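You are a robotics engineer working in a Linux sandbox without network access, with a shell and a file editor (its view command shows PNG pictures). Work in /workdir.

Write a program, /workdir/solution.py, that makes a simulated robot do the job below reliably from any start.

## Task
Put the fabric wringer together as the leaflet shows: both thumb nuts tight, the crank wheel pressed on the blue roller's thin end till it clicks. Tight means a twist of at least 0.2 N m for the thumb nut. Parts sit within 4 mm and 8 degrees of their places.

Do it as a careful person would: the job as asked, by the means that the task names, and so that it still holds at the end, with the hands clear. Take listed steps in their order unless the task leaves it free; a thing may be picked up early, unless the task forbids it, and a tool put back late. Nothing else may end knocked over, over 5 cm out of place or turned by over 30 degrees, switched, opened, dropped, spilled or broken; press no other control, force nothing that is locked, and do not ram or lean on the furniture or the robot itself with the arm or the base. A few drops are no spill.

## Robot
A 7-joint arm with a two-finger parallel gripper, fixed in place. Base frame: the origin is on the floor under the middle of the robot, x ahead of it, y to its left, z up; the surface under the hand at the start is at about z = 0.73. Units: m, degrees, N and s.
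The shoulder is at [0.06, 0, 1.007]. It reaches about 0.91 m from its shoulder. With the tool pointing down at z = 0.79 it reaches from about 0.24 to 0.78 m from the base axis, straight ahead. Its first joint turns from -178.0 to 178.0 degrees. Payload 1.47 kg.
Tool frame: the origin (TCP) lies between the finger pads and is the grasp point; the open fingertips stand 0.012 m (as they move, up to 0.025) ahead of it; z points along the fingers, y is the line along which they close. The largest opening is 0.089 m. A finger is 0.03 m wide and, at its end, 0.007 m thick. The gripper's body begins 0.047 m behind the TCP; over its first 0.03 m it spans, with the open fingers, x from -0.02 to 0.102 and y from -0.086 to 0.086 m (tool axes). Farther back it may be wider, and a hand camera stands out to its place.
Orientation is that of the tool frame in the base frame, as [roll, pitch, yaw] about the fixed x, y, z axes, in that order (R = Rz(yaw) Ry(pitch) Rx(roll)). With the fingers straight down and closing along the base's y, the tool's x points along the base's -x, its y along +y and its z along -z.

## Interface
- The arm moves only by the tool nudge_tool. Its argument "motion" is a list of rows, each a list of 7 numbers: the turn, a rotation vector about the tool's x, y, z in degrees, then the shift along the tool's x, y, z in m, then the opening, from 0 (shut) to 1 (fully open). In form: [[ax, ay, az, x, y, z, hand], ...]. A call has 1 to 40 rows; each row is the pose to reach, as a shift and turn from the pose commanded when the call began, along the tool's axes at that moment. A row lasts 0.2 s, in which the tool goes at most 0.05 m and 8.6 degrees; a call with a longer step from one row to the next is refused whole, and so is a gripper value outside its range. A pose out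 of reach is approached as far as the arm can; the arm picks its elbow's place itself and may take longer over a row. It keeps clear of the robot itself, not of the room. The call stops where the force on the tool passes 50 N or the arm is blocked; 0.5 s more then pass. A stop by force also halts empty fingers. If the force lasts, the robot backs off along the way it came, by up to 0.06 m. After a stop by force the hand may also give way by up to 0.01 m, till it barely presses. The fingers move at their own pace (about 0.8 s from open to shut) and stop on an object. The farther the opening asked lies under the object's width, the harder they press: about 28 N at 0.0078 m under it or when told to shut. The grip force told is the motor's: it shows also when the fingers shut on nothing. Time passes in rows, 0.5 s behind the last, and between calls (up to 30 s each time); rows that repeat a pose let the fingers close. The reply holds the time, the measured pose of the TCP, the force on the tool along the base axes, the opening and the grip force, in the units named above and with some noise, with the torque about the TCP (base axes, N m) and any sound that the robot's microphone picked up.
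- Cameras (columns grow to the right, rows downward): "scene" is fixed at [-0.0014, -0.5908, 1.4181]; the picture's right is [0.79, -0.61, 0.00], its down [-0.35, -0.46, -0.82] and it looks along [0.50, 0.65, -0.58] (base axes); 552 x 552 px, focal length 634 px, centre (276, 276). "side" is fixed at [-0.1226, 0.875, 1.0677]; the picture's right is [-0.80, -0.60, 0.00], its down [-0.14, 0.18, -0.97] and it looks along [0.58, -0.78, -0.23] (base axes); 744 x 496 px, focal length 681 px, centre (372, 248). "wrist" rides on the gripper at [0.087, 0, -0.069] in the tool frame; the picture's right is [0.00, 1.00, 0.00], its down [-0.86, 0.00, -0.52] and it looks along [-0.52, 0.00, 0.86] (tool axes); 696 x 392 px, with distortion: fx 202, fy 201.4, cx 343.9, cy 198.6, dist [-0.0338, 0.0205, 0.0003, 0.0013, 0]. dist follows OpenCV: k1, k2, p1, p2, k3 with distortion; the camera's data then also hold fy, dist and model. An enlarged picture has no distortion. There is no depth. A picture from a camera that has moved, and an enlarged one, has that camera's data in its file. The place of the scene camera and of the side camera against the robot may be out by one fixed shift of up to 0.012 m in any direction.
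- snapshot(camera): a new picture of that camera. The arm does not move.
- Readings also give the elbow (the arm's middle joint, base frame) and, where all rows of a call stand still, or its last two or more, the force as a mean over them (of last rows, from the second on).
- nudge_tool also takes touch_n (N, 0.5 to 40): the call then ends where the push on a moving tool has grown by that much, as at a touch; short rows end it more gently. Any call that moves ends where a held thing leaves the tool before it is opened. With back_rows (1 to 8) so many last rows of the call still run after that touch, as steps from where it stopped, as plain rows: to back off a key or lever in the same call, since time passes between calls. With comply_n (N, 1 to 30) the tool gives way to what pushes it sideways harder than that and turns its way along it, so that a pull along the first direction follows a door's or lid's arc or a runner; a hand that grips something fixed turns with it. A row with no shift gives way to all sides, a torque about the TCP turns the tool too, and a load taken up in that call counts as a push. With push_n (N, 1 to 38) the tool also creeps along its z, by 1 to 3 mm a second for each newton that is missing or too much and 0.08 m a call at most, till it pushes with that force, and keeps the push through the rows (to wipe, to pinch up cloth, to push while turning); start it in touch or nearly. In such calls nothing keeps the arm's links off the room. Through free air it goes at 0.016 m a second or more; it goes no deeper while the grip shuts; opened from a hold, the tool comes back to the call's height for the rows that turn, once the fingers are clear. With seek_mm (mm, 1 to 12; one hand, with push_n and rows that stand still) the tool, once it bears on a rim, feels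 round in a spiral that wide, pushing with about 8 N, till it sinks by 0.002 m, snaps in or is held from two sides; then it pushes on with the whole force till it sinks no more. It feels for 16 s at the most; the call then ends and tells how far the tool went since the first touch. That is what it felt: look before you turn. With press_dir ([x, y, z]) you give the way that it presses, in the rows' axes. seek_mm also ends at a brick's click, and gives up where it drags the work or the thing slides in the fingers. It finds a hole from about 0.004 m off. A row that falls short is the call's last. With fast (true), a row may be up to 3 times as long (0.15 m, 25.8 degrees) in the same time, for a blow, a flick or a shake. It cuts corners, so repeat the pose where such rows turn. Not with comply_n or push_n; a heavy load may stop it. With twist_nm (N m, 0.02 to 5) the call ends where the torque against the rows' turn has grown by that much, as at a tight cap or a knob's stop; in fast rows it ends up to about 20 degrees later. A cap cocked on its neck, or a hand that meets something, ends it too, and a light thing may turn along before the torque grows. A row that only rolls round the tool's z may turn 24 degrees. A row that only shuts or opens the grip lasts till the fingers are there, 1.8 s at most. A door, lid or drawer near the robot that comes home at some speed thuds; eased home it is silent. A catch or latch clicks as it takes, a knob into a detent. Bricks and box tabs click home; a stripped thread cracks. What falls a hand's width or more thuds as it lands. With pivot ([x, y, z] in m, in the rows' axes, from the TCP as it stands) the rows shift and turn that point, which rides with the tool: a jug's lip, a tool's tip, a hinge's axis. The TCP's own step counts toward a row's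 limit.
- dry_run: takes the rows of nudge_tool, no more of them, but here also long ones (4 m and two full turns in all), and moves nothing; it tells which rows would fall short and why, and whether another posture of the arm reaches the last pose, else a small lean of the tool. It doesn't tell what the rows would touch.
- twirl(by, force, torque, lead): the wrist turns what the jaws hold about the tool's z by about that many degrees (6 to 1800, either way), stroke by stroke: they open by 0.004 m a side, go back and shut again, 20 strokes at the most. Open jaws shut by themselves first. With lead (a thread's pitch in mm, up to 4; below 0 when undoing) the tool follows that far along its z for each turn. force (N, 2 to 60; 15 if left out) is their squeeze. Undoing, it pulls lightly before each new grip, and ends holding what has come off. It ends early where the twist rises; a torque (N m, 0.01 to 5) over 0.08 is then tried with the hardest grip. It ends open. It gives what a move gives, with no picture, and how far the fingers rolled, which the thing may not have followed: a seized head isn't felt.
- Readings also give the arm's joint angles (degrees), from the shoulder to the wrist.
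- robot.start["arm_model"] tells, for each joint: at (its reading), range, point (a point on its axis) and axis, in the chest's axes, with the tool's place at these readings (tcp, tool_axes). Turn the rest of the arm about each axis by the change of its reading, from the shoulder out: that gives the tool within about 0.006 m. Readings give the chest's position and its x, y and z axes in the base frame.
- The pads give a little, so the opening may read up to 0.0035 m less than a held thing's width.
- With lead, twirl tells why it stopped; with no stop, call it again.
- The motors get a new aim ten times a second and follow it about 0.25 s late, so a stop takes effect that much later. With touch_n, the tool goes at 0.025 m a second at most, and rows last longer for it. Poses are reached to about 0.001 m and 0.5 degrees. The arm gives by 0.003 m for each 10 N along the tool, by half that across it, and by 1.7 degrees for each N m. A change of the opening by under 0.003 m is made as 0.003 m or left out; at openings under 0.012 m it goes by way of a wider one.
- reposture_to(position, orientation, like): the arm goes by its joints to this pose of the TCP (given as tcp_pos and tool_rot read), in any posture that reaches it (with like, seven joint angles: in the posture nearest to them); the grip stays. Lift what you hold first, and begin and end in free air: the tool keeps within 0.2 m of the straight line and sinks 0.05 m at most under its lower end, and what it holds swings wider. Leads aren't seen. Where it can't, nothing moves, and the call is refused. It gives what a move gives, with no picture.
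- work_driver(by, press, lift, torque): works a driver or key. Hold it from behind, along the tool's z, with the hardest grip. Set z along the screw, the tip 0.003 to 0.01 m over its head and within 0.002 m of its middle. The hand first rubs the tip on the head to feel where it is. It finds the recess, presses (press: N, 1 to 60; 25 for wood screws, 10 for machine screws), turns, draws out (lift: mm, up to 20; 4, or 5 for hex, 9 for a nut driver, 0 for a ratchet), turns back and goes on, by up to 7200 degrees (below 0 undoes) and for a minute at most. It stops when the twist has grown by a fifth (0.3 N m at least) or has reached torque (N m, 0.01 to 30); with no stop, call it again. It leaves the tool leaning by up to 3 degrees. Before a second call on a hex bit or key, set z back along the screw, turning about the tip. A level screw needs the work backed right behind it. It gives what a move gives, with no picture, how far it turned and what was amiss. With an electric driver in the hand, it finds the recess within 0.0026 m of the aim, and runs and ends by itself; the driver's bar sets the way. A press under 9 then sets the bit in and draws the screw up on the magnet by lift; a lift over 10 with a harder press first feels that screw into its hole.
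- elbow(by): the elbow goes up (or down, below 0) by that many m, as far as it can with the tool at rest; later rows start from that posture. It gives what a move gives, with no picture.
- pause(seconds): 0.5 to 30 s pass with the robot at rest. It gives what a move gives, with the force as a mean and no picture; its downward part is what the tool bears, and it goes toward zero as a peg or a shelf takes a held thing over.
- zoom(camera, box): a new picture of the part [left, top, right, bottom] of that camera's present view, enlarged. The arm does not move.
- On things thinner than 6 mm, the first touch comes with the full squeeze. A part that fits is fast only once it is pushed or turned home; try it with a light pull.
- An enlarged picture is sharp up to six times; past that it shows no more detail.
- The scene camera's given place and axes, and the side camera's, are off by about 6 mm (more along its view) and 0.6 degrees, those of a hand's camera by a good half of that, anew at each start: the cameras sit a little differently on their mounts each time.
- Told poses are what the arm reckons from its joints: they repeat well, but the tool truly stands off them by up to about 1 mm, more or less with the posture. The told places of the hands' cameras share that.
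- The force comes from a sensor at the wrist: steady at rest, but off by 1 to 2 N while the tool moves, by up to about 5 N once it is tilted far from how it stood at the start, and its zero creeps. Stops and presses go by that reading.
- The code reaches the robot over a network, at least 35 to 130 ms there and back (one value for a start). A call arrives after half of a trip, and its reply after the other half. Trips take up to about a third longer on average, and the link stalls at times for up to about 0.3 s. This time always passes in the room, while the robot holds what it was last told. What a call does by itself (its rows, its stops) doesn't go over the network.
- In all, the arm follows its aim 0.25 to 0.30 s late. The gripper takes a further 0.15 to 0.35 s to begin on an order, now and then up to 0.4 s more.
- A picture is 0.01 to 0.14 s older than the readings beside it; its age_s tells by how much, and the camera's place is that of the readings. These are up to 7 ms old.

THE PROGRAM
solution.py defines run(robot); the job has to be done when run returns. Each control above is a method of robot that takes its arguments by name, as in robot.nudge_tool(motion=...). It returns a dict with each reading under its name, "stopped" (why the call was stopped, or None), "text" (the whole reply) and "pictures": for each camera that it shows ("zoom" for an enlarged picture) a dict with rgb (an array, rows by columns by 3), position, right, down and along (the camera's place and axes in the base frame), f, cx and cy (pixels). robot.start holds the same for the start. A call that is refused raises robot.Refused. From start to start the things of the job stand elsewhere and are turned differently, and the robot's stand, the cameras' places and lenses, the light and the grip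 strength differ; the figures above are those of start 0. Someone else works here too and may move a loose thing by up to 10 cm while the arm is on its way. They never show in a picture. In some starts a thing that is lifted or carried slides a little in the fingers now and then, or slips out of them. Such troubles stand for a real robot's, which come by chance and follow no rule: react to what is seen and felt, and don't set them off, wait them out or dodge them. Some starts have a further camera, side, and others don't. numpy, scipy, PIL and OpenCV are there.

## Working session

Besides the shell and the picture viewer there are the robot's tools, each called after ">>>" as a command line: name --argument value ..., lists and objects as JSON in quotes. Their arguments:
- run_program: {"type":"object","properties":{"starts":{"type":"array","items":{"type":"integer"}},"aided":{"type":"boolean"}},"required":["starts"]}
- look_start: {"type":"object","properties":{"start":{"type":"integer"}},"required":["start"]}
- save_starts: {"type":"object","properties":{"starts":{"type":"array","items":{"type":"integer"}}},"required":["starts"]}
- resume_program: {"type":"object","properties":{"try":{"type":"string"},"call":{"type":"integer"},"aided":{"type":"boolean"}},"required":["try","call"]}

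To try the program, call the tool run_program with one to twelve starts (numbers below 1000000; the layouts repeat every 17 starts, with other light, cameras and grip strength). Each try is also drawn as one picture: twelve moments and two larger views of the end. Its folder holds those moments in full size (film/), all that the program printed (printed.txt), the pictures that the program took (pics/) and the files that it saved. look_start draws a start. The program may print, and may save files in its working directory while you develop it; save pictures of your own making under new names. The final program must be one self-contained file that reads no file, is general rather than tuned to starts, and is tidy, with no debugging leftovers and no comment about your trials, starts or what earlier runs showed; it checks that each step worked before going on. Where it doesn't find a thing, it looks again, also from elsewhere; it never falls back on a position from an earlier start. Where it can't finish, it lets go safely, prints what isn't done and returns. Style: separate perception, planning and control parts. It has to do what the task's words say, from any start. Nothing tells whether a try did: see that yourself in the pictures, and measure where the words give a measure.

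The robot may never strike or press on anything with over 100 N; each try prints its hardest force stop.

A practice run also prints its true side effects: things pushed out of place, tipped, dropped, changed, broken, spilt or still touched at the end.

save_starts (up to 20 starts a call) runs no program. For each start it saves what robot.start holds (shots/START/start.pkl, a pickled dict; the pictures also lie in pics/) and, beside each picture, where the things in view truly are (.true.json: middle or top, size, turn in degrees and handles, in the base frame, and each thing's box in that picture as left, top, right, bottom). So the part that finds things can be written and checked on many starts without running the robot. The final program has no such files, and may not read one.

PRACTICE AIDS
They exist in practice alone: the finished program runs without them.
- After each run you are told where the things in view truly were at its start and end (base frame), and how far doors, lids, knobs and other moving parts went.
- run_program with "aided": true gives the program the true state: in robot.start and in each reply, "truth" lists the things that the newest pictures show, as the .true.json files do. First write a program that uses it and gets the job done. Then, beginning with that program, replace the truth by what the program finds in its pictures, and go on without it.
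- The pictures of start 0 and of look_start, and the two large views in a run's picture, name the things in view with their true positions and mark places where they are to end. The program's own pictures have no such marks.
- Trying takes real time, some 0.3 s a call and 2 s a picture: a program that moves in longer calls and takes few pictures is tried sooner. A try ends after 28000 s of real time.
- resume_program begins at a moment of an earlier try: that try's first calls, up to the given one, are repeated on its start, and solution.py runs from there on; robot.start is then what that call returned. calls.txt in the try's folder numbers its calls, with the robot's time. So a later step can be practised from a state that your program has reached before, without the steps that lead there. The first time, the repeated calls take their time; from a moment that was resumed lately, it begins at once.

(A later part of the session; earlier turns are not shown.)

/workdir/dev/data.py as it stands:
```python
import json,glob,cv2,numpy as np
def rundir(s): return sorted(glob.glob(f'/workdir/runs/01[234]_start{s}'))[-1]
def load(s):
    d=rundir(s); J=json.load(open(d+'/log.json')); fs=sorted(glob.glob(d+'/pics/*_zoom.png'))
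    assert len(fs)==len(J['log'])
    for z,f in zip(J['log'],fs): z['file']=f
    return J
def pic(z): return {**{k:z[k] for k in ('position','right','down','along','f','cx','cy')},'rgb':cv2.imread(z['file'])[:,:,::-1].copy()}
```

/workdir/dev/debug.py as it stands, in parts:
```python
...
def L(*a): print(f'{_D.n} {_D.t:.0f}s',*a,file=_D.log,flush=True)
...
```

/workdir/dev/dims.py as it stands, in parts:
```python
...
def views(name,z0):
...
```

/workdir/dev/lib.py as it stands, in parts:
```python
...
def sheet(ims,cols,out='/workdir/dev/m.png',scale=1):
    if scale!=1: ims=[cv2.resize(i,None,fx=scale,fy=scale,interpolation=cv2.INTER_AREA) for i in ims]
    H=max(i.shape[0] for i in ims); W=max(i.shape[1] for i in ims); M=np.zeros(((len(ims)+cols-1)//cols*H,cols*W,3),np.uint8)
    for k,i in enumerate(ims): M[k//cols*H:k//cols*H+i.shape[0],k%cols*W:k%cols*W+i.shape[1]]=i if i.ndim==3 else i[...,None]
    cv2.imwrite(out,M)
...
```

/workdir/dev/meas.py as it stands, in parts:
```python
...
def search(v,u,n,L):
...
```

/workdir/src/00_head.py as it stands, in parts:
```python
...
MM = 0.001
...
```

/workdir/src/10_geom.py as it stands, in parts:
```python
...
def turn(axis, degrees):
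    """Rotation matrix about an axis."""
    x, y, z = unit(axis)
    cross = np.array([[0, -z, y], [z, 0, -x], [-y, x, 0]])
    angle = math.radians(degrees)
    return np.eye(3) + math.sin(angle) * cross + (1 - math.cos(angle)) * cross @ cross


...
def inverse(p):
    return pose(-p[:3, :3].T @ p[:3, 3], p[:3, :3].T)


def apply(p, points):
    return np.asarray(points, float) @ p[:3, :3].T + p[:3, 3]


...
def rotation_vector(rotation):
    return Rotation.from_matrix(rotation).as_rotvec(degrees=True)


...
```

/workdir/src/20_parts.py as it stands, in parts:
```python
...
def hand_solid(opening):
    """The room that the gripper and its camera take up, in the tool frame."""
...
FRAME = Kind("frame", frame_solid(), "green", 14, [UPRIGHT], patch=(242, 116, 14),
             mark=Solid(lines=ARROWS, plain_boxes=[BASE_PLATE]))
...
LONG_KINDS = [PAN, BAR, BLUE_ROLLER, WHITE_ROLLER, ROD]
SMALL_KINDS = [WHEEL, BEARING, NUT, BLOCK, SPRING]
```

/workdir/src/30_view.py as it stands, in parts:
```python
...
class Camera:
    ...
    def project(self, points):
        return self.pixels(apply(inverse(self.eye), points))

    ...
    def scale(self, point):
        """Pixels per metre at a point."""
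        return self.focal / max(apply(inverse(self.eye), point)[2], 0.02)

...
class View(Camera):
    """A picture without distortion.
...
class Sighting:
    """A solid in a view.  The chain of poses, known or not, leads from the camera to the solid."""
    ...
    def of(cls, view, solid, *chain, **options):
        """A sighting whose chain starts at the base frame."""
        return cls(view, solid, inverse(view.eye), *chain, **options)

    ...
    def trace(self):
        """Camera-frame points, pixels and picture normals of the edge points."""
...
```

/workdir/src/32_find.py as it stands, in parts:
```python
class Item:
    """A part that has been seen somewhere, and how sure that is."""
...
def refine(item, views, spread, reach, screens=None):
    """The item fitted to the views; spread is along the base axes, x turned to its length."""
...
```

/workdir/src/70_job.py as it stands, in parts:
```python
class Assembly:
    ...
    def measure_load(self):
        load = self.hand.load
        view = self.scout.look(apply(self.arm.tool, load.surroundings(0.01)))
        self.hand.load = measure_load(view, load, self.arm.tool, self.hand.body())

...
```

>>> run_program --starts '[0]' --aided true

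```text
start 0: the program ran to its end; ended at 1470 s after 1136 calls; force stops 0; side effects: none; picture: runs/016_start0/film.png
truly, at the start (base frame, m): wringer frame middle [0.499, 0.102, 0.819], turned -90.0 degrees; drip pan middle [0.438, -0.228, 0.747], turned -90.0 degrees; blue drive roller middle [0.489, 0.397, 0.764], turned 180.0 degrees; white roller middle [0.561, 0.407, 0.764], turned 180.0 degrees; top bar middle [0.389, 0.407, 0.745], turned -90.0 degrees; brass bearing middle [0.404, 0.214, 0.748], turned -45.0 degrees; pressure block middle [0.28, 0.197, 0.752], turned 60.0 degrees; red spring middle [0.292, 0.11, 0.749], turned -168.0 degrees; guide rod middle [0.523, -0.198, 0.757], turned 0.0 degrees; brass bearing middle [0.298, 0.074, 0.748], turned -68.0 degrees; pressure block middle [0.393, 0.116, 0.752], turned -91.0 degrees; red spring middle [0.482, -0.05, 0.749], turned -165.0 degrees; guide rod middle [0.571, -0.198, 0.757], turned 0.0 degrees; thumb nut middle [0.408, -0.019, 0.746], turned -84.0 degrees; thumb nut middle [0.343, -0.172, 0.746], turned -90.0 degrees; crank wheel middle [0.295, -0.039, 0.767], turned -177.0 degrees
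truly, at the end (base frame, m): wringer frame middle [0.499, 0.102, 0.819], turned -90.0 degrees; drip pan middle [0.499, 0.102, 0.76], turned 90.0 degrees; blue drive roller middle [0.499, 0.092, 0.791], turned -180.0 degrees; white roller middle [0.5, 0.102, 0.827], turned -180.0 degrees; top bar middle [0.389, 0.407, 0.745], turned -90.0 degrees; brass bearing middle [0.499, 0.207, 0.775], turned 91.0 degrees; pressure block middle [0.499, -0.003, 0.847], turned 90.0 degrees; red spring middle [0.497, -0.002, 0.875], turned 154.0 degrees; guide rod middle [0.524, -0.198, 0.757], turned 0.0 degrees; brass bearing middle [0.499, -0.003, 0.775], turned -90.0 degrees; pressure block middle [0.499, 0.207, 0.847], turned -90.0 degrees; red spring middle [0.483, -0.05, 0.749], turned -165.0 degrees; guide rod middle [0.572, -0.198, 0.757], turned 0.0 degrees; thumb nut middle [0.409, -0.019, 0.746], turned -84.0 degrees; thumb nut middle [0.343, -0.172, 0.746], turned -90.0 degrees; crank wheel middle [0.296, -0.039, 0.767], turned -177.0 degrees
bearing: it doesn't go into its place
pressure block: it doesn't go into its place
pressure block: it doesn't go into its place
pressure block: it doesn't go into its place
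pressure block: it doesn't go into its place
pressure block: it doesn't go into its place
pressure block: it doesn't go into its place
pressure block: it doesn't go into its place
pressure block: it doesn't go into its place
spring: it doesn't go into its place
spring: it doesn't go into its place
spring: the arm stopped short
spring: it isn't where it was seen
spring: it isn't where it was seen
spring: it isn't where it was seen
spring: it isn't where it was seen
spring: it isn't where it was seen
spring: it isn't where it was seen
spring: it isn't where it was seen
spring: it isn't where it was seen
Not fitted: spring, top bar, thumb nut, thumb nut, guide rod, guide rod, crank wheel
real 1912 cpu 137
```

```bash
cd /workdir && wc -l runs/016_start0/log.txt && head -n 95 runs/016_start0/log.txt | cut -c1-190
```

```text
736 runs/016_start0/log.txt
1 3s   reposture [-21.  -22.2  -0.1 121.8   0.1  65.6  -0.3]
5 7s   find
6 9s   reposture [ 23.6 -22.3   0.4 121.8   0.2  65.7  -0.2]
10 11s   find
11 14s   reposture [-63.8 -22.5  -1.9 122.1  -0.9  65.4   0.5]
15 19s   find frame77 frame57
24 32s calib [-2.3  1.1  0.5][-0.2  0.   0.1] [498.6 101.8 735.1]
28 42s   feel True from [-0.3  0.4  0.1] at [-0.3  0.  41.7] off [-0.3  0.  22.7] F [-0.7  0.   0.7] T [-1. -1.  0.] w 0.0196
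29 43s touch [-2.3 -0.3  2.8][-0.2  0.   0.1] [498.6 101.8 737.8]
32 47s   find pan87 rod60 rod47
32 47s   find wheel86
32 47s   find nut87 nut81 block79 bearing71 spring67 nut50 block42
35 53s   find bar77 pan74 rod57
35 53s   find wheel82
35 53s   find nut83 nut75 block72 block70 bearing68 bearing66 spring65 spring54
38 58s   find
38 58s   find
38 58s   find block81 nut81 bearing79 bearing74 spring64 block63
41 63s   find bar91 roller53 roller51
41 63s   find
41 63s   find block80 nut59 spring43
44 68s   find rod72 rod70 pan69 rod48 roller40
44 68s   find
44 68s   find nut77 bearing64 block51 spring48 block45 block44 spring41
47 74s   find pan72 rod42
47 74s   find wheel94
47 74s   find nut84 nut80 block78 spring74 block70 bearing65 bearing58 spring55 block48
50 79s   find rod45
50 79s   find wheel87
50 79s   find nut89 bearing85 nut84 block75 spring71 block62 bearing55 spring54
53 85s   find bar97 roller65
53 85s   find
53 85s   find bearing76 block75
53 85s survey bar97 wheel94 nut89 pan87 bearing85 nut84 block81 block78 bearing74 spring74 rod72 rod70 roller65 spring64 roller53
53 85s STEP drip pan 1
57 95s   find pan91
57 95s  confirm drip pan pic17 [0.8 0.6 0.7][0.  0.  0.4] up 1.0 z 0.0 true[-0.2  0.4  1.1] tilt0
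57 95s  pick drip pan cost 0.7 tilt 0 0 drop 0 open 72 [-43.   5.  14. 134.  -2.  41.  63.]
59 98s   feel False from [-0.4  0.2  0.2] at [312.4 -59.6  27.2] off [-0.  -0.1  0.1] F [ 0.1 -0.1 -0.1] T [1. 0. 0.] w 0.072
65 109s   load pic18 0.66 [-0.4  0.1  2.8][ 0.  -1.6  0.3]
65 109s   frame pic18 0.69 [-0.2  0.1 -0.1][ 0.   0.  -0.2]
67 112s   load pic19 0.8 [-0.3  0.4 -1. ][ 0.4 -0.8  0.1]
67 112s   frame pic19 0.72 [ 0.1  0.1 -0.5][0.  0.  0.2]
69 116s   feel True from [0.1 0.3 0.3] at [18.3 -0.3 43.1] off [0.4 0.2 0.6] F [-0.4 -0.2  2.3] T [19. 13.  8.] w 0.056
75 121s   frame pic20 0.73 [ 0.2 -0.   0. ][ 0.  0. -0.]
75 121s  fitted drip pan (0.93, '[0.3 0.  1.4][-0.6  0.4  0.3]') true[0.3 0.3 0.8] tilt0
75 121s STEP bearing 1
78 126s   find bearing96
78 126s  confirm bearing pic21 [ 0.2 -0.3  0.3][-0.8  0.6  1.2] up 1.0 z 0.0 true[0.8 0.1 1.2] tilt0
78 126s  pick bearing cost 1.9 tilt 0 0 drop 60 open 28 [-15. -39.  37. 168.  30.  50. -27.]
80 130s   feel False from [ 0.3 -0.1 -0.2] at [  28.4 -201.3   28.4] off [-0.   0.1  0.3] F [-0.2 -0.1 -0.1] T [ 1. -5.  0.] w 0.0284
85 137s   load pic22 0.92 [-0.6  0.5  0.5][-0.  -0.4 -0.4]
85 137s   frame pic22 0.82 [0.  0.2 0.7][ 0.  0. -0.]
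87 139s   load pic23 0.96 [0.4 0.1 0.3][-0.2  0.7  0.3]
87 139s   frame pic23 0.75 [ 0.1 -0.1 -0.2][0. 0. 0.]
89 142s   feel True from [-0.1  0.1 -0.3] at [104.8   0.2 159.4] off [ 0.2 -0.2  2.1] F [-0.3 -0.1  0.5] T [2. 2. 1.] w 0.0211
91 143s   load pic24 0.87 [ 0.5 -0.3 -0.3][ 0.  -2.9 -0.7]
91 143s   frame pic24 0.76 [-0.   0.1 -0. ][0. 0. 0.]
93 146s   feel True from [ 0.3 -0.  -0.1] at [105.2  -1.  158.9] off [ 0.4 -0.1  2. ] F [-0.4  0.   0.4] T [0. 2. 1.] w 0.0211
95 148s   load pic25 0.93 [ 0.   0.2 -0.2][-0.5  0.6 -0. ]
95 148s   frame pic25 0.76 [ 0.  -0.2 -0.1][ 0.  0. -0.]
97 151s   feel True from [0.6 0.8 0.2] at [104.1  -0.6 159.6] off [0.3 0.2 2.8] F [-0.2 -0.4  0. ] T [ 0. -2.  0.] w 0.0211
99 152s   load pic26 0.92 [ 0.1 -0.1 -0. ][-1.2 -0.4 -0. ]
99 152s   frame pic26 0.71 [-0.2  0.3  0.4][ 0.  0. -0.]
101 155s   feel True from [-0.3 -0.1  0.1] at [105.7  -1.  159. ] off [-0.3 -0.1  2.3] F [-0.5  0.2  0.4] T [-3.  1.  0.] w 0.0211
103 156s   load pic27 0.91 [-0.4  0.1  0.2][-0.1  3.2 -0.1]
103 156s   frame pic27 0.67 [ 0.   0.2 -0.2][0. 0. 0.]
105 159s   feel True from [0.2 0.5 0.3] at [105.5   0.7 160.2] off [ 0.4 -0.5  3.2] F [-0.4  0.1  1. ] T [ 0.  4. -1.] w 0.0211
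107 160s   load pic28 0.86 [ 0.2  0.1 -0.2][-0.3 -0.3 -0.2]
107 160s   frame pic28 0.72 [ 0.1 -0.1 -0.1][ 0.  0. -0.]
109 163s   feel False from [0.7 0.3 0.1] at [105.2  -0.5 156.7] off [ 0.2  0.4 -0.1] F [-0.1 -0.1  0.3] T [-2. -3.  0.] w 0.0211
110 166s   feel False from [ 0.2  0.4 -0.1] at [105.1  -1.  115.6] off [ 0.1 -0.1  0.5] F [-0.3  0.2  0.5] T [-6. -3. 14.] w 0.0211
116 172s   frame pic29 0.92 [-0.4 -0.1 -0.1][ 0.   0.  -0.2]
116 172s  fitted bearing (0.92, '[0.6 0.6 0.2][-0.4 -1.2  0.5]') true[ 0.7 -0.1  1.2] tilt0
116 172s STEP bearing 1
119 180s   find bearing97
119 180s  confirm bearing pic30 [ 1.   0.  -0.4][ 0.9 -1.1 -0.2] up 1.0 z -0.0 true[-0.  -0.4  1.2] tilt0
119 180s  pick bearing cost 2.7 tilt 15 15 drop 50 open 37 [-30. -22.  66. 154.  52.  28. 127.]
121 183s   feel False from [-0.1  0.4 -0.3] at [-106.9  -99.4   30. ] off [ 0.7  0.3 -0.5] F [0.  0.  0.4] T [-1.  3.  0.] w 0.0372
126 192s   load pic31 0.94 [-1.1  0.3 -0.2][ 0.4 -2.3  0.5]
126 192s   frame pic31 0.86 [ 0.2 -0.8 -0.6][0. 0. 0.]
128 194s   load pic32 0.95 [-0.1 -0.2  0.2][0.  0.6 0. ]
128 194s   frame pic32 0.79 [-0.  -0.  -0.1][0.  0.  0.1]
130 197s   feel True from [ 0.6  0.2 -0.2] at [-105.2    6.6  162.8] off [0.  0.2 3.7] F [-0.6  0.1  0.6] T [1. 2. 0.] w 0.0211
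132 198s   load pic33 0.93 [-0.4  0.   0.5][ 0.1 -0.5  0.1]
132 198s   frame pic33 0.81 [ 0.   0.1 -0. ][ 0.  0. -0.]
134 201s   feel True from [1.  0.3 0.8] at [-104.6    6.9  163.5] off [0.6 0.1 4. ] F [-0.6  0.   0.7] T [ 3.  2. -1.] w 0.0211
136 202s   load pic34 0.9 [-0.4  0.5 -0.2][-0.1  0.5 -0.2]
136 202s   frame pic34 0.82 [ 0.2 -0.2  0. ][0. 0. 0.]
138 205s   feel True from [0.5 0.2 0.1] at [-106.5    6.9  163.2] off [ 0.1 -0.3  4. ] F [-0.6  0.3  0.6] T [-1.  1.  1.] w 0.0211
140 206s   load pic35 0.92 [ 0.5 -0.5  0.2][ 0.2 -0.5  0.1]
140 206s   frame pic35 0.85 [-0.1  0.1 -0.1][0. 0. 0.]
142 209s   feel True from [ 0.3  0.7 -0.1] at [-104.3    6.8  163.4] off [0.1 0.1 3.8] F [-0.6  0.2  0.5] T [2. 0. 1.] w 0.0211
144 210s   load pic36 0.91 [-0.3  0.2  0.2][-0.1 -0.7 -0.1]
144 210s   frame pic36 0.87 [-0.1  0.1  0. ][ 0.  0. -0.]
```

```bash
cd /workdir && sed -n '96,$p' runs/016_start0/log.txt | grep -v "  frame\|  load\|  find" | cut -c1-150 | awk '/feel True/{c++; if(c>5) next} /STEP|feel False/{c=0} {print}' | cut -d' ' -f3- | head -150
```

```text
  feel True from [0.2 0.8 0.6] at [-105.1    7.6  164. ] off [ 0.4 -0.2  4.3] F [-0.4  0.1  0.8] T [ 3. -4.  0.] w 0.0211
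  feel True from [ 0.5  0.3 -0.4] at [-105.1    6.7  162.5] off [0.4 0.2 3.2] F [-0.7  0.3  0.3] T [-1.  1.  1.] w 0.0211
  feel True from [ 0.5 -0.1  0. ] at [-105.6    8.   163.9] off [0.7 0.1 4.3] F [-0.3  0.   1. ] T [-3.  0.  1.] w 0.0211
  feel True from [ 0.2 -0.2  0.3] at [-104.7    5.4  161.7] off [-0.3 -0.6  2.8] F [-1.3  1.7 -1.3] T [ 4.  6. -3.] w 0.0211
  feel True from [ 0.4 -0.7  0.4] at [-105.8    5.5  161.5] off [ 0.4 -0.8  2.5] F [-0.4  0.1 -0.1] T [-2.  3.  1.] w 0.0211
SETBACK it doesn't go into its place ['fit', 'enter']
STEP bearing 2
  feel True from [ 0.5 -0.2 -0.1] at [-104.8    5.6  162. ] off [ 0.5 -0.7  3.2] F [-0.7  0.4  0.4] T [-3. -1.  0.] w 0.0211
  feel True from [ 1.  -0.1  0.9] at [-105.3    5.6  162. ] off [ 0.2 -0.9  2.9] F [-2.   0.6  1.4] T [ 1.  7. -1.] w 0.0211
  feel True from [ 0.2 -0.6 -0.1] at [-106.2    6.3  162.2] off [-0.1 -0.5  3.4] F [-0.6  0.   1. ] T [2. 1. 1.] w 0.0211
  feel True from [0.4 0.1 0.3] at [-105.1    5.8  162.5] off [-0.8 -0.2  2.9] F [-0.4  1.4 -0.3] T [ 4.  5. -2.] w 0.0211
  feel True from [-0.1 -0.2  0.7] at [-105.1    7.5  163.8] off [ 0.2 -0.2  4.5] F [-0.6 -0.2  0.8] T [ 1. -5.  1.] w 0.0211
  feel False from [0.7 0.2 0.3] at [-104.7    5.2  158.8] off [ 0.2 -0.3 -0.3] F [-0.3 -0.1  0.4] T [ 4.  2. -2.] w 0.0211
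  feel False from [ 0.2 -0.3 -0.3] at [-104.5    5.4  106.7] off [ 0.4 -0.1 -0.7] F [-0.1  0.  -0.3] T [-1. -4.  1.] w 0.0211
 fitted bearing (0.93, '[-0.5  0.2 -0.3][-0.7  1.4  1.5]') true[-0.1  0.2  0.8] tilt0
STEP blue roller 1
 confirm blue roller pic50 [0.4 0.3 0.5][-0.1 -0.  -0. ] up 0.0 z 23.9 true[ 0.1 -0.   2.3] tilt90
 pick blue roller cost 0.4 tilt 0 0 drop 0 open 52 [  2.  38.  49.  98. -33.  59. -27.]
  feel False from [ 0.5 -0.  -0.4] at [-286.3  -10.4   39.3] off [0.3 0.2 0.3] F [-0.3  0.1  0.3] T [-4. -4.  0.] w 0.0512
  feel False from [ 0.2 -0.3 -0.5] at [ 18.5  -0.5 151.1] off [ 0.3 -0.3 -0.1] F [-0.2  0.1  0.1] T [-1. -2.  0.] w 0.0356
  feel True from [ 0.3 -0.3 -0.1] at [18.5  0.1 67. ] off [0.3 0.3 1. ] F [ 0.1 -0.1  1.1] T [14.  4.  2.] w 0.0356
 fitted blue roller (0.8, '[0.2 0.2 0.3][-0.   0.6  0.2]') true[-0.1 -0.3  1.2] tilt90
STEP white roller 1
 confirm white roller pic54 [ 0.1  0.4 -5.5][-0.1 -0.   0. ] up 0.0 z 24.7 true[-0.2  0.4  1.5] tilt90
 pick white roller cost 0.5 tilt 0 0 drop 0 open 52 [ 12.  46.  38.  79. -29.  66. -36.]
  feel False from [ 0.3  0.3 -0.8] at [-286.9   61.6   40.2] off [ 0.1  0.4 -0. ] F [0.2 0.  0. ] T [1. 2. 0.] w 0.0512
  feel False from [ 0.6  0.1 -0.5] at [ 18.1  -1.2 150. ] off [-0.2 -0.7 -0.5] F [0.1 0.  0.1] T [1. 1. 0.] w 0.0356
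  feel True from [-0.2 -0.7 -0.5] at [ 18.4  -0.4 103. ] off [0.1 0.1 1.7] F [ 0.1 -0.1  0.5] T [ 8.  1. -1.] w 0.0356
 fitted white roller (0.76, '[0.2 0.3 0.4][-0.   0.7  0.1]') true[0.2 0.2 1.3] tilt90
STEP pressure block 1
 confirm pressure block pic58 [ 0.1  0.1 -0.4][0.2 1.  1.2] up 1.0 z 0.0 true[ 0.7 -0.1  1.2] tilt0
 pick pressure block cost 0.6 tilt 0 0 drop 2 open 37 [-10. -38.  56. 160.  42.  51.  42.]
  feel False from [ 0.1 -0.1 -0. ] at [ -94.5 -220.1   30.1] off [ 0.2 -0.4 -0.3] F [-0.1 -0.1 -0.1] T [ 1. -1.  0.] w 0.0372
  feel True from [-0.  -0.3 -0.1] at [105.3   1.6 162.7] off [ 0.3 -0.5  2.2] F [-0.7  0.1  0.3] T [-2. -3. -1.] w 0.0211
  feel True from [ 0.4  0.3 -0.2] at [104.7   2.8 163.4] off [ 0.  -0.1  2.6] F [0.1 0.3 0. ] T [-5.  4.  0.] w 0.0211
  feel True from [ 0.3 -0.1 -0. ] at [104.1   2.9 163.2] off [0.4 0.4 2.8] F [0.3 0.2 0.5] T [-2.  7.  0.] w 0.0211
  feel True from [-0.3  0.   0.3] at [105.7   2.3 162.7] off [ 0.1 -0.1  2.3] F [-0.3  0.1  0.4] T [-1.  0.  0.] w 0.0211
  feel True from [ 0.1 -0.3 -0.2] at [104.6   3.8 163.7] off [0.1 0.6 3.2] F [ 0.1 -0.3  0.7] T [2. 2. 0.] w 0.0211
SETBACK it doesn't go into its place ['fit', 'enter']
STEP pressure block 2
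  feel True from [ 0.4 -0.2 -0.2] at [104.9   2.9 163.4] off [0.4 0.6 3.2] F [ 0.1 -0.3  0.5] T [4. 1. 0.] w 0.0211
  feel True from [ 0.4 -0.1 -0.5] at [105.    3.1 163.6] off [0.6 0.6 3.3] F [-0.5  0.   0.6] T [ 0. -3.  0.] w 0.0211
  feel True from [ 0.7 -0.5 -0.3] at [104.4   1.8 162.9] off [ 0.3 -0.5  2.5] F [-0.4  0.2  0.5] T [-3.  1.  1.] w 0.0211
  feel True from [ 0.1 -0.1  0. ] at [105.9   2.1 163. ] off [ 0.3 -0.5  2.4] F [0.  0.1 0.2] T [-1.  5.  0.] w 0.0211
  feel True from [ 0.5  0.4 -0.1] at [105.9   3.1 163.7] off [1.1 0.1 3.6] F [-0.1  0.1  0.7] T [0. 3. 1.] w 0.0211
SETBACK it doesn't go into its place ['fit', 'enter']
STEP pressure block 3
  feel True from [ 0.1 -0.3 -0. ] at [ -94.  -218.6   30. ] off [ 0.3 -0.1  1.3] F [ 0.2  0.2 -0.1] T [-2.  4.  0.] w 0.0211
 confirm pressure block pic82 [0.5 1.6 0. ][ 0.   0.  -0.6] up 1.0 z 0.0 true[0.5 0.1 1.2] tilt0
 pick pressure block cost 0.5 tilt 0 0 drop 2 open 37 [ -3. -32.  49. 160.  33.  47.  48.]
  feel False from [ 0.6 -0.5 -0.3] at [ -92.9 -218.5   30. ] off [ 0.8  0.1 -0.4] F [-0.3  0.2  0.1] T [-2. -2.  0.] w 0.0372
  feel True from [ 0.4 -0.2 -0.5] at [105.3   3.1 162.6] off [0.6 0.  2.4] F [-0.3 -0.1  0.2] T [2. 1. 0.] w 0.0211
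  feel True from [ 0.2 -0.6 -0.1] at [105.5   1.5 162.5] off [ 0.9 -0.6  1.7] F [-0.1  0.1  0.3] T [-1.  2.  0.] w 0.0211
  feel True from [ 0.3 -0.2 -0.1] at [104.1   3.1 163.2] off [ 0.2 -0.5  2.5] F [-0.3 -0.2  0.1] T [2. 0. 1.] w 0.0211
  feel True from [ 0.3 -0.4 -0.4] at [105.6   3.6 163.1] off [ 0.2 -0.1  2.5] F [-0.5  0.1  0.4] T [ 1. -3.  0.] w 0.0211
  feel True from [ 0.9 -0.6  0.6] at [105.3   3.7 163.8] off [ 0.8 -0.6  3. ] F [-0.5 -0.1  0.4] T [ 1. -4.  0.] w 0.0211
SETBACK it doesn't go into its place ['fit', 'enter']
STEP pressure block 4
  feel True from [ 0.2 -0.4  0.6] at [105.    2.7 162.5] off [0.4 0.  2.4] F [-0.3 -0.2  0.1] T [0. 4. 0.] w 0.0211
  feel True from [0.9 0.2 0.5] at [105.1   2.6 162.8] off [ 0.5 -0.4  2.2] F [-0.7  0.1  0.2] T [ 0. -5.  0.] w 0.0211
  feel True from [ 0.6 -0.4  0.1] at [104.1   3.4 163. ] off [0.5 0.2 2.5] F [-0.2 -0.1  0.2] T [1. 1. 1.] w 0.0211
  feel True from [ 0.7 -0.2 -0.6] at [106.1   3.3 163.1] off [0.6 0.  2.9] F [-0.3  0.4  0.4] T [-3. -3.  0.] w 0.0211
  feel True from [ 0.8 -0.2  0.3] at [105.6   3.8 163.5] off [ 1.  -0.3  3.4] F [-0.4 -0.1  0.4] T [ 0. -2.  1.] w 0.0211
  feel False from [-0.1 -0.3  0.2] at [104.5   1.4 160.7] off [ 0.5 -0.5  0.4] F [-0.2 -0.2 -0.1] T [4. 0. 0.] w 0.0211
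  feel False from [ 0.5 -0.5  0.4] at [104.8   0.9 128.5] off [ 0.8 -1.  -0.1] F [-2.4  0.8  0.7] T [-4.  4. -1.] w 0.0211
 fitted pressure block (0.88, '[0.  0.6 0.1][ 0.5 -0.5  0.5]') true[ 0.1 -0.1  0.7] tilt0
STEP pressure block 1
 confirm pressure block pic105 [ 0.3 -0.4  0.3][ 0.2 -0.9  1.2] up 1.0 z -0.0 true[ 0.4 -0.   1.2] tilt0
 pick pressure block cost 1.5 tilt 0 0 drop 2 open 37 [   5.  -11.   15.  151.    3.   40. -160.]
  feel False from [ 0.4 -0.4  0.3] at [ -13.2 -107.5   30.1] off [ 0.1 -0.4  0.3] F [ 0.  -0.2 -0.2] T [3. 0. 1.] w 0.0372
  feel True from [ 0.3 -0.2  0.5] at [-104.8    1.8  164.2] off [ 0.5 -0.2  3. ] F [-0.6  0.1  0. ] T [-4. -2.  1.] w 0.0211
  feel True from [ 0.5 -0.2  0.5] at [-104.5    1.7  164.2] off [0.4 0.1 3.4] F [-0.5 -0.2  0. ] T [-1.  0.  1.] w 0.0211
  feel True from [ 1.  -0.3  0.2] at [-105.4    2.5  164.3] off [0.7 0.3 3.4] F [-0.1 -0.1  0.2] T [-2.  4.  0.] w 0.0211
  feel True from [0.6 0.  0.2] at [-103.8    2.6  164.4] off [0.4 0.3 3.4] F [-0.2  0.   0.5] T [-3.  2.  1.] w 0.0211
  feel True from [ 0.2 -0.3  0.1] at [-105.3    2.1  164.9] off [ 0.  -0.2  3.4] F [-0.2 -0.3  0.4] T [2. 0. 0.] w 0.0211
SETBACK it doesn't go into its place ['fit', 'enter']
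STEP pressure block 2
  feel True from [ 0.4  0.2 -0.4] at [-104.9    2.7  164.5] off [0.1 0.2 3.6] F [-0.4  0.   0.7] T [-3.  3. -1.] w 0.0211
  feel True from [ 0.1 -0.6  0.4] at [-105.1    0.   163.8] off [ 0.3 -0.7  2.8] F [-0.3 -0.1  0.5] T [0. 3. 0.] w 0.0211
  feel True from [0.9 0.1 0. ] at [-105.3    2.   164. ] off [ 0.7 -0.1  3.1] F [-0.5 -0.1  0.3] T [ 0. -2.  0.] w 0.0211
  feel True from [0.4 0.1 0.2] at [-104.     2.3  164.5] off [0.4 0.1 3.6] F [-0.4 -0.1  0.3] T [ 2. -1.  1.] w 0.0211
  feel True from [ 0.3 -0.1 -0.2] at [-105.2    3.3  165.2] off [0.3 0.5 4.1] F [-0.1 -0.1  0.3] T [1. 2. 0.] w 0.0211
SETBACK it doesn't go into its place ['fit', 'enter']
STEP pressure block 3
  feel True from [ 0.5 -0.2 -0.5] at [ -14.  -107.2   31.7] off [0.2 0.  2.3] F [-0.1 -0.2  0.6] T [3. 0. 0.] w 0.0211
 confirm pressure block pic129 [-0.5  2.  -0. ][-0.   0.   0.5] up 1.0 z -0.1 true[0.3 0.4 1.3] tilt0
 pick pressure block cost 1.7 tilt 0 0 drop 2 open 37 [  10.  -10.    9.  151.    3.   40. -162.]
  feel False from [ 0.3 -0.3  0.2] at [ -13.1 -107.9   31.3] off [ 0.5 -0.2  0.2] F [-0.4 -0.2  0.2] T [ 2. -6.  0.] w 0.0372
  feel True from [ 0.6  0.1 -0.3] at [-104.9    3.1  164.5] off [0.4 0.4 4. ] F [-0.4 -0.2  0.5] T [1. 0. 0.] w 0.0211
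  feel True from [ 0.3  0.4 -0.2] at [-104.4    1.8  163.8] off [0.6 0.  3.2] F [-0.3 -0.1  0.2] T [-1.  3.  0.] w 0.0211
  feel True from [0.5 0.4 0.5] at [-105.1    1.3  163.1] off [ 0.6 -0.5  2.7] F [-0.4 -0.3  0.3] T [4. 0. 0.] w 0.0211
  feel True from [ 0.7 -0.3 -0.2] at [-103.5    2.1  163.6] off [ 1.  -0.1  3. ] F [-0.3 -0.2  0.3] T [2. 2. 0.] w 0.0211
  feel True from [0.8 0.2 0.3] at [-104.6    2.4  164.3] off [ 0.8 -0.2  4.1] F [-0.2  0.1  0.4] T [0. 2. 1.] w 0.0211
SETBACK it doesn't go into its place ['fit', 'enter']
STEP pressure block 4
  feel True from [ 0.4 -0.1  0.1] at [-104.8    2.7  164.3] off [0.2 0.1 3.4] F [-0.2  0.   0.2] T [-3.  3. -1.] w 0.0211
  feel True from [0.7 0.4 0.5] at [-104.7    3.7  164.7] off [0.6 1.2 3.6] F [ 0.3 -0.1  0.6] T [3. 2. 1.] w 0.0211
  feel True from [ 0.7 -0.4  0.3] at [-105.5    2.2  163.4] off [ 0.6 -0.1  2.7] F [-0.3 -0.4  0.6] T [4. 0. 1.] w 0.0211
  feel True from [0.6 0.4 0.7] at [-103.6    2.3  163.7] off [0.7 0.  3.2] F [-0.2 -0.3  0.3] T [2. 3. 1.] w 0.0211
  feel True from [0.4 0.2 0.3] at [-104.9    3.6  164.8] off [0.6 0.5 4.2] F [0.  0.  0.4] T [0. 2. 0.] w 0.0211
SETBACK it doesn't go into its place ['fit', 'enter']
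STEP pressure block 5
  feel True from [ 0.8 -0.1 -0.5] at [-104.8    2.5  163.9] off [ 0.6 -0.2  3.3] F [-0.2 -0.2  0.2] T [ 1.  1. -1.] w 0.0211
  feel True from [ 0.4 -0.2 -0.7] at [-104.3    1.   163.1] off [ 1.  -0.6  2.5] F [-0.6 -0.1  0.1] T [ 0. -3.  1.] w 0.0211
  feel True from [ 0.6  0.  -0.2] at [-105.3    2.1  163.7] off [ 0.8 -0.1  3.3] F [-0.4 -0.1  0.2] T [ 3. -2.  1.] w 0.0211
  feel True from [ 0.5  0.4 -0.2] at [-103.7    1.5  163.8] off [ 0.6 -0.1  3.5] F [-0.1 -0.1  0.3] T [0. 5. 0.] w 0.0211
  feel True from [ 0.5 -0.1 -0. ] at [-104.7    3.4  164.7] off [0.7 0.3 4. ] F [-0.1  0.   0.7] T [-1.  0. -1.] w 0.0211
SETBACK it doesn't go into its place ['fit', 'enter']
STEP pressure block 6
  feel True from [0.7 0.  0. ] at [ -12.4 -109.7   31.1] off [0.6 0.6 1.8] F [-0.5 -0.1  0.4] T [ 1. -6. -1.] w 0.0211
  dry would fall short: row 17, 18 (row 17: joint 2, 7 at its end (1 is at the shoulder); short by 0.001 m and 106.0 degrees; another posture
  reposture [ 19.4 -11.6   0.3 114.4   0.   77.1  20. ]
 confirm pressure block pic164 [-0.5  1.7  0.1][ 0. -0.  0.] up 1.0 z -0.0 true[ 0.  -0.1  1.2] tilt0
 pick pressure block cost 1.4 tilt 0 0 drop 2 open 37 [ 19. -12.   1. 153.   0.  39.  20.]
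  feel False from [-0.1 -0.4  0.1] at [ -13.1 -117.1   31.2] off [-0.4 -0.3  0.3] F [-0.1  0.  -0.2] T [-1. -1.  0.] w 0.0372
  feel True from [ 0.1 -0.9 -0. ] at [-105.6   -6.2  163.2] off [-0.4 -0.3  2.9] F [-0.8  0.2  0.3] T [-5. -6.  0.] w 0.0211
  feel True from [-0.2 -0.4 -0. ] at [-104.9   -6.3  163. ] off [ 0.2 -0.4  2.6] F [-0.4 -0.1  0.3] T [ 2. -1.  1.] w 0.0211
  feel True from [ 0.2 -0.1 -0.4] at [-105.5   -6.1  163.3] off [ 0.2 -0.1  2.7] F [-0.1  0.1  0.3] T [-3.  3.  1.] w 0.0211
  feel True from [ 0.5 -0.4  0.5] at [-105.2   -7.2  163.1] off [-0.6  0.1  3. ] F [-0.2  0.3  0.5] T [1. 1. 1.] w 0.0211
  feel True from [0.4 0.1 0.1] at [-105.1   -6.5  164.1] off [0.4 0.1 3.7] F [0.1 0.  0.3] T [-1.  8.  0.] w 0.0211
  feel False from [-0.2  0.2  0.9] at [-104.8   -6.7  161. ] off [-0.4 -0.1  0.3] F [ 0.   0.8 -0.4] T [ 1. -2.  0.] w 0.0211
  feel False from [-0.4 -0.1  0.3] at [-104.9   -6.9  129.4] off [-0.5 -0.3  0.4] F [-0.1 -0.5  0.3] T [-3.  1. -1.] w 0.0211
 fitted pressure block (0.83, '[0.7 0.3 0.2][ 0.1 -0.   0.7]') true[-0.1  0.1  0.5] tilt0
STEP spring 1
 confirm spring pic175 [0.8 0.5 0.3][ 0.9 -0.1 -0. ] up 1.0 z 0.0 true[-0.2 -0.5  1.2] tilt0
 pick spring cost 0.4 tilt 0 0 drop 6 open 30 [ 24. -34.   3. 167.   1.  47.  -4.]
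  feel False from [ 0.3 -0.3 -0.2] at [  -7.8 -206.5   39.9] off [0.3 0.2 0.3] F [ 0.1 -0.1  0. ] T [ 2.  2. -1.] w 0.03
  feel True from [-0.4 -0.4 -0.3] at [103.4  -9.5 170.4] off [-0.6 -0.2  1.8] F [-0.3 -0.2  0.3] T [3. 1. 1.] w 0.0136
  feel True from [0.  0.2 0.2] at [104.4  -9.7 170.3] off [ 0.  -0.6  1.3] F [ 0.  -0.3  0.5] T [7. 3. 2.] w 0.0136
  feel False from [-0.3 -0.6  0.1] at [103.1  -9.3 170.1] off [-0.3  0.1  0.5] F [-0.6 -0.2  1.9] T [1. 0. 1.] w 0.0136
  feel True from [-0.3  0.1  0.5] at [103.   -9.7 169.9] off [-0.4 -0.3  9.8] F [ 0.7  0.3 -1.7] T [-2.  3. -1.] w 0.0136
  feel False from [-0.5  0.   0.7] at [104.8  -9.5 170. ] off [-0.3  0.4  0.2] F [-0.4 -0.1  0.4] T [ 2. -3.  1.] w 0.0136
  feel True from [-0.3  0.4  0.2] at [104.7  -9.4 169.9] off [-0.4  0.5  9.6] F [ 0.3 -0.2  0.1] T [2. 4. 1.] w 0.0136
  feel False from [-0.1 -0.   0. ] at [103.9  -9.  170.6] off [-0.1  0.1  0.6] F [-0.1 -0.3  0.1] T [5. 0. 2.] w 0.0136
  feel True from [-0.1  0.1  0.6] at [103.9  -9.2 170.4] off [-0.1 -0.1  9.9] F [-0.2  0.   0. ] T [-1. -1.  0.] w 0.0136
  feel False from [ 0.1 -0.1  0.7] at [104.  -10.5 169.8] off [-0.2  0.3 -0.2] F [-0.1  0.1  0.1] T [-1. -1.  0.] w 0.0136
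  feel True from [-0.2  0.3 -0.2] at [103.9 -10.4 169.4] off [-0.3  0.4  8.9] F [0.2 0.  0.6] T [ 1.  4. -1.] w 0.0136
  feel False from [-0.9  0.   0.3] at [102.7  -8.9 170.4] off [-0.3 -0.1  0.5] F [0.1 0.1 0.2] T [-2.  4. -1.] w 0.0136
  feel True from [-0.3 -0.1  0.5] at [102.6  -8.9 170. ] off [-0.4 -0.1  9.6] F [0.  0.1 0. ] T [ 0. -1.  0.] w 0.0136
  feel False from [ 0.2 -0.6 -0.2] at [104.9 -12.  169.5] off [-0.1 -0.1 -0.2] F [-0.2  0.1  0. ] T [-2. -1. -1.] w 0.0136
  feel True from [-0.1 -0.1 -0.2] at [104.8 -12.2 168.2] off [-0.2 -0.3  8. ] F [ 0.1 -0.1 -0.1] T [ 3. -1.  2.] w 0.0136
  feel False from [-0.9  0.1  0.5] at [102.7 -12.1 169.4] off [-0.4 -0.2  0.1] F [0.  0.  0.1] T [0. 0. 1.] w 0.0136
  feel True from [-0.4 -0.2  0.1] at [102.7 -11.9 168.1] off [-0.4 -0.   8.3] F [-1.2  0.1  1.4] T [1. 4. 0.] w 0.0136
  feel False from [-0.4 -0.5  0.2] at [105.3 -10.4 169.7] off [ 0.2 -0.7  0.3] F [0.3 0.1 0. ] T [-3. -1. -1.] w 0.0136
  feel True from [ 0.2 -0.7  0.3] at [105.1 -10.4 168.7] off [-0.  -0.7  8.8] F [ 0.   0.  -0.1] T [-1. -2.  0.] w 0.0136
SETBACK it doesn't go into its place ['fit', 'enter']
STEP spring 2
  feel False from [-0.6 -0.4 -0.1] at [103.8 -11.2 169.4] off [-0.4 -0.1  0.5] F [ 0.2 -0.1  0.1] T [2. 3. 1.] w 0.0136
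  feel True from [-0.4 -0.1  0.5] at [103.8 -10.9 168.5] off [-0.4  0.2  9.1] F [ 0.  -0.1 -0.2] T [ 1. -2.  1.] w 0.0136
  feel False from [-0.2 -0.3 -0.3] at [104.2 -11.2 169.5] off [-0.1 -0.4  0.3] F [0.2 0.1 0.1] T [-1.  2.  0.] w 0.0136
```

```bash
cd /workdir && cat > dev/rv.py <<'E'
exec(open('/workdir/dev/lib.py').read())
NAMED={k.name:k for k in [FRAME]+LONG_KINDS+SMALL_KINDS}
class Run:
    def __init__(s,name):
        s.d=glob.glob(f'/workdir/runs/{name}*')[0]; s.V=pickle.load(open(s.d+'/views.pkl','rb')); s.files=sorted(glob.glob(s.d+'/pics/*_zoom.png'),key=lambda f:int(f.split('/')[-1].split('_')[0]))
    def view(s,i):
        z=s.V[i]; return View({**z['pic'],'rgb':cv2.imread(s.files[i])[:,:,::-1].copy()},z['mount'],z['balance'])
    def hand(s,i): return hand_solid(round(s.V[i]['width'],4)),s.V[i]['tool']
    def fitted(s,i): return [(NAMED[n].room,s.V[i]['frame']@p) for n,p in s.V[i]['fitted']]
    def load(s,i): z=s.V[i]['load']; return z and Item(NAMED[z[0]],z[1])
def crop(im,v,P,half,size=348):
    c=v.project(P); h=half*v.scale(P); k=size/(2*h)
    return cv2.warpAffine(im,np.array([[k,0,size/2-k*(c[0]-.5)],[0,k,size/2-k*(c[1]-.5)]]),(size,size),flags=cv2.INTER_CUBIC),lambda p:(p-c)*k+size/2
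def closeup(v,P,half,sightings,size=348,gain=1.6):
    im,f=crop(np.clip(v.rgb[:,:,::-1]*float(gain),0,255).astype(np.uint8),v,P,half,size)
    for s,col in zip(sightings,[(255,0,255),(0,255,255),(255,255,0)]):
        for p in f(s.trace()[1]): cv2.circle(im,(int(p[0]),int(p[1])),1,col,-1)
    return im
E
cat > dev/q4.py <<'E'
exec(open('/workdir/dev/rv.py').read())
R=Run('016'); print(len(R.V),len(R.files)); ims=[]
for i in (23,24,33):
    v=R.view(i); z=R.V[i]; l=measure_load(v,R.load(i),z['tool'],R.hand(i)); b=(l.kind.solid,z['tool']@l.pose)
    f=refine(Item(FRAME,z['frame']),[v],(4,4,1,0,0,1.5),2*MM,[[R.hand(i),b]])
    S=[Sighting.of(v,*b,screens=[R.hand(i)]),Sighting.of(v,*f.body,screens=[R.hand(i),b])]
    ims+=[closeup(v,apply(b[1],[0,0,0]),0.03,[],460),closeup(v,apply(b[1],[0,0,0]),0.03,S,460)]
sheet(ims[::2]+ims[1::2],3)
E
OMP_NUM_THREADS=1 python dev/q4.py
```

```text
282 282
```

View /workdir/dev/m.png

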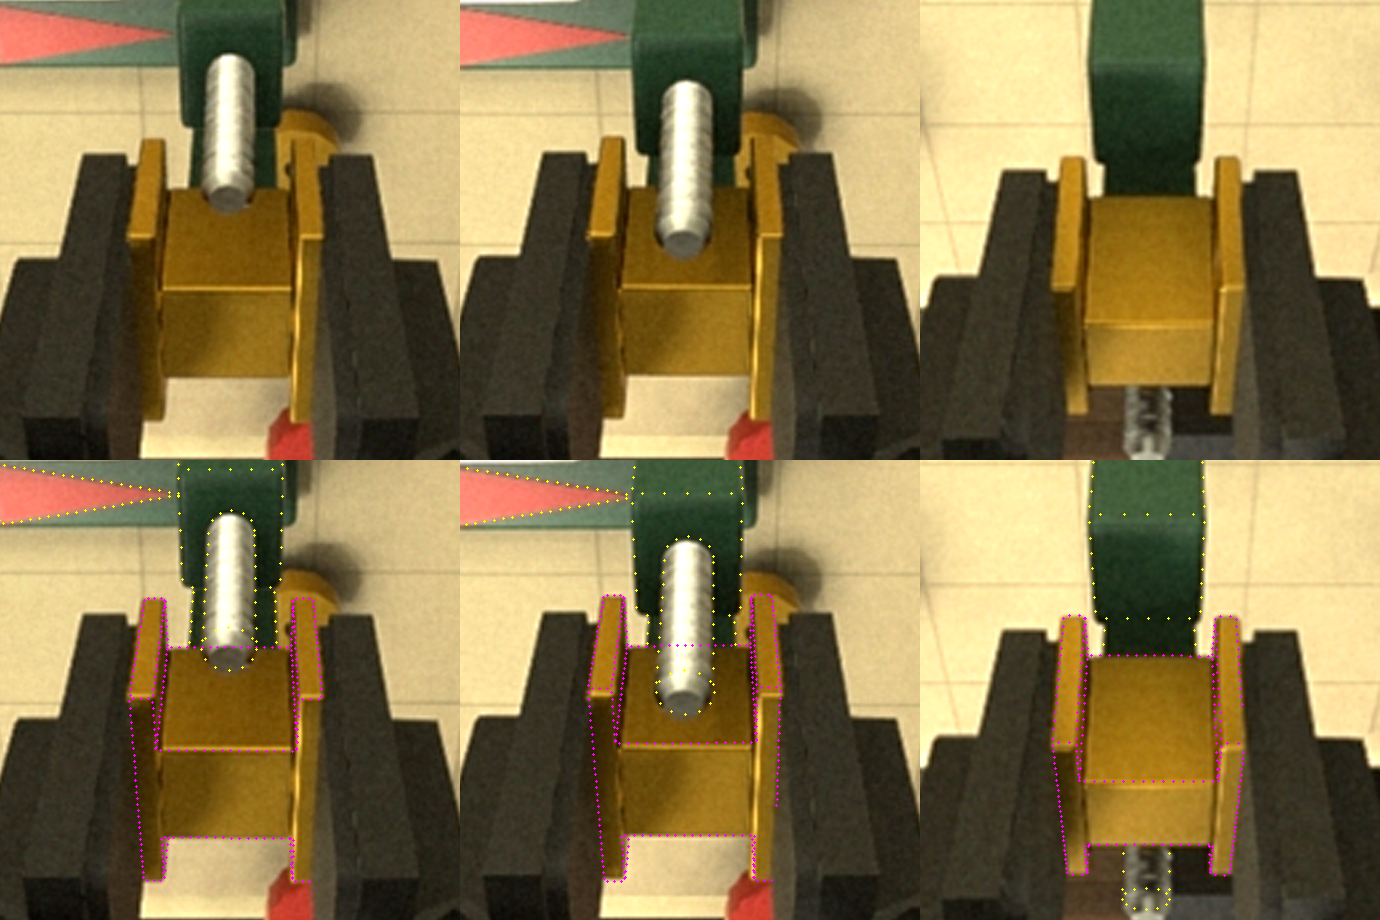

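```bash
cd /workdir && grep -h "TOUCH" runs/00[5678]_start0/printed.txt | cut -c1-120 | head -30; grep -n "" runs/016_start0/log.txt | sed -n '/STEP spring 2/,$p' | grep -v "  frame\|  load" | cut -c1-170 | tail -n 45 | head -24
```

```text
go [20.1, 0.2, 64.1] F [-0.3, 0.1, -3.8] T [-0.09, -0.05, -0.01] w 0.0356 28 row 21: TOUCH  # 35
go [20.5, 0.5, 101.3] F [-0.4, 0.0, -2.6] T [-0.17, -0.02, -0.02] w 0.0356 28 row 14: TOUCH  # 50
go [-14.4, -106.8, 36.3] F [-0.2, 0.3, 0.1] T [-0.05, -0.03, 0.0] w 0.0351 0 row 4: TOUCH  # 58
go [-104.2, 0.3, 168.9] F [-0.2, 0.2, 0.5] T [-0.04, 0.0, -0.01] w 0.0211 28 row 3: TOUCH  # 66
go [-104.2, -0.3, 168.2] F [-1.0, 0.1, 0.9] T [-0.07, -0.01, -0.01] w 0.0211 28 row 3: TOUCH  # 68
go [-106.4, 0.9, 168.9] F [-0.8, 0.3, 0.9] T [-0.06, -0.06, 0.0] w 0.0211 28 row 3: TOUCH  # 70
go [-104.6, 0.2, 168.3] F [-0.7, 0.2, 0.8] T [-0.04, -0.01, -0.01] w 0.0211 28 row 3: TOUCH  # 72
go [-105.4, -0.8, 130.8] F [-0.4, -0.2, 1.0] T [-0.03, -0.02, 0.0] w 0.0211 28 row 11: TOUCH  # 74
go [105.0, 0.1, 164.7] F [-0.7, 0.3, 0.3] T [-0.06, -0.04, 0.0] w 0.0211 28 row 4: TOUCH  # 90
go [105.3, -1.0, 127.8] F [-0.1, 0.5, 0.9] T [-0.04, -0.03, 0.0] w 0.0211 28 row 11: TOUCH  # 92
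go [-104.9, -1.5, 156.6] F [0.0, 2.2, 0.8] T [-0.02, -0.06, 0.0] w 0.0136 27 row 6: TOUCH  # 108
go [153.9, -16.6, 49.0] F [-0.7, -0.8, 0.6] T [-0.02, -0.06, -0.03] w 0.0384 0 row 4: TOUCH  # 116
go [105.0, -0.1, 183.0] F [-1.1, 0.4, 0.4] T [-0.05, -0.03, -0.01] w 0.0 0 row 2: TOUCH stops so far: 1, the hardest at 
go [106.2, -0.6, 165.0] F [-0.5, 0.4, 0.0] T [-0.06, -0.07, -0.01] w 0.0 0 row 5: TOUCH stops so far: 1, the hardest at 
go [104.8, -0.1, 179.1] F [-1.8, 0.1, 0.8] T [-0.04, -0.04, -0.01] w 0.0 0 row 2: TOUCH stops so far: 1, the hardest at 
go [104.7, 0.0, 176.5] F [-4.0, 0.1, 1.3] T [-0.05, 0.05, -0.01] w 0.0 0 row 3: TOUCH stops so far: 1, the hardest at 50
go [105.2, -0.1, 180.5] F [-1.9, 0.4, 0.2] T [-0.05, -0.05, -0.01] w 0.0 0 row 2: TOUCH stops so far: 1, the hardest at 
go [105.5, -0.1, 178.6] F [-3.2, 1.0, 1.0] T [-0.06, 0.02, 0.0] w 0.0 0 row 2: TOUCH stops so far: 1, the hardest at 50 
go [104.4, 0.0, 179.3] F [-3.9, 0.9, 0.9] T [-0.05, -0.01, 0.0] w 0.0 11 row 2: TOUCH stops so far: 1, the hardest at 50
go [105.5, -0.3, 178.9] F [-0.5, 0.6, 0.2] T [-0.08, -0.02, -0.01] w 0.0 0 row 2: TOUCH stops so far: 1, the hardest at 
go [104.3, 0.1, 178.4] F [-3.5, 1.0, 1.6] T [-0.05, 0.05, 0.0] w 0.0 11 row 2: TOUCH stops so far: 1, the hardest at 50 
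go [0.4, 1.5, 183.1] F [-0.5, 0.3, -0.2] T [0.04, 0.01, -0.03] w 0.056 28 row 3: TOUCH stops so far: 1, the hardest at 5
go [0.4, 0.5, 157.6] F [-0.4, 0.5, -0.2] T [-0.14, 0.0, 0.02] w 0.056 27 row 8: TOUCH stops so far: 1, the hardest at 50
692:1027 1295s survey bar97 wheel94 nut89 nut84 rod72 rod70 spring41
693:1030 1310s   find
694:1030 1310s SETBACK it isn't where it was seen ['fit', 'fetch', 'take', 'approach', 'confirm']
695:1031 1311s STEP spring 6
696:1034 1316s   find spring48
697:1037 1318s   find spring67
698:1040 1322s   find spring69
699:1043 1325s   find
700:1046 1328s   find spring46
701:1049 1331s   find spring51 spring47 spring42
702:1052 1335s   find spring65
703:1055 1338s   find spring58
704:1058 1341s   find
705:1061 1348s   find spring66
706:1061 1348s survey bar97 wheel94 nut89 nut84 rod72 rod70 spring41
707:1064 1362s   find
708:1064 1362s SETBACK it isn't where it was seen ['fit', 'fetch', 'take', 'approach', 'confirm']
709:1065 1363s STEP spring 7
710:1068 1368s   find spring49 spring42
711:1071 1371s   find spring66
712:1074 1374s   find spring65
713:1077 1377s   find
714:1080 1380s   find spring42
715:1083 1384s   find spring52 spring47 spring43
```

```bash
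cd /workdir && cat > dev/q5.py <<'E'
exec(open('/workdir/dev/rv.py').read())
import re
R=Run('016'); lines=open(R.d+'/log.txt').read().split('\n'); pts=[]
num=lambda s:np.array(s.split(),float)
pic=None
for l in lines:
    m=re.search(r'load pic(\d+)',l)
    if m: pic=int(m[1])
    if 'STEP' in l: kind=l.split('STEP ')[1]
    m=re.search(r'feel (\w+) from \[(.*?)\] at \[(.*?)\] off \[(.*?)\]',l)
    if m and ('bearing' in kind or 'block' in kind) and 150<num(m[3])[2]<170:
        z=R.V[pic+1]
        pts.append((kind[:3],m[1]=='False',num(m[3]),num(m[2]),num(m[4]),pic))
# part position relative to the seat, using the next view's stored load and frame
for k,ok,at,fr,off,pic in pts[:60]:
    z=R.V[pic+1]; L=z['load']
    if not L: z=R.V[pic]; L=z['load']
    T=inverse(z['frame'])@R.V[pic]['tool']; T[:3,3]=at*MM; P=T@L[1]
    rv=rotation_vector(P[:3,:3]@(np.eye(3) if P[0,0]>0 else turn(Z,180)))
    print(k,'OK ' if ok else '-  ',(P[:3,3]*1e3-[np.sign(at[0])*105,0,134]).round(1),rv.round(1),end=' | ' if pts.index((k,ok,at,fr,off,pic))%2==0 else '\n') if 0 else print(k,'OK' if ok else '- ',(P[:3,3]*1e3-[np.sign(at[0])*105,0,134]).round(1),rv.round(1))
E
OMP_NUM_THREADS=1 python dev/q5.py | paste - - 
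```

```text
Traceback (most recent call last):
  File "/workdir/dev/q5.py", line 11, in <module>
    if m and ('bearing' in kind or 'block' in kind) and 150<num(m[3])[2]<170:
                           ^^^^
NameError: name 'kind' is not defined. Did you mean: 'Kind'?
```

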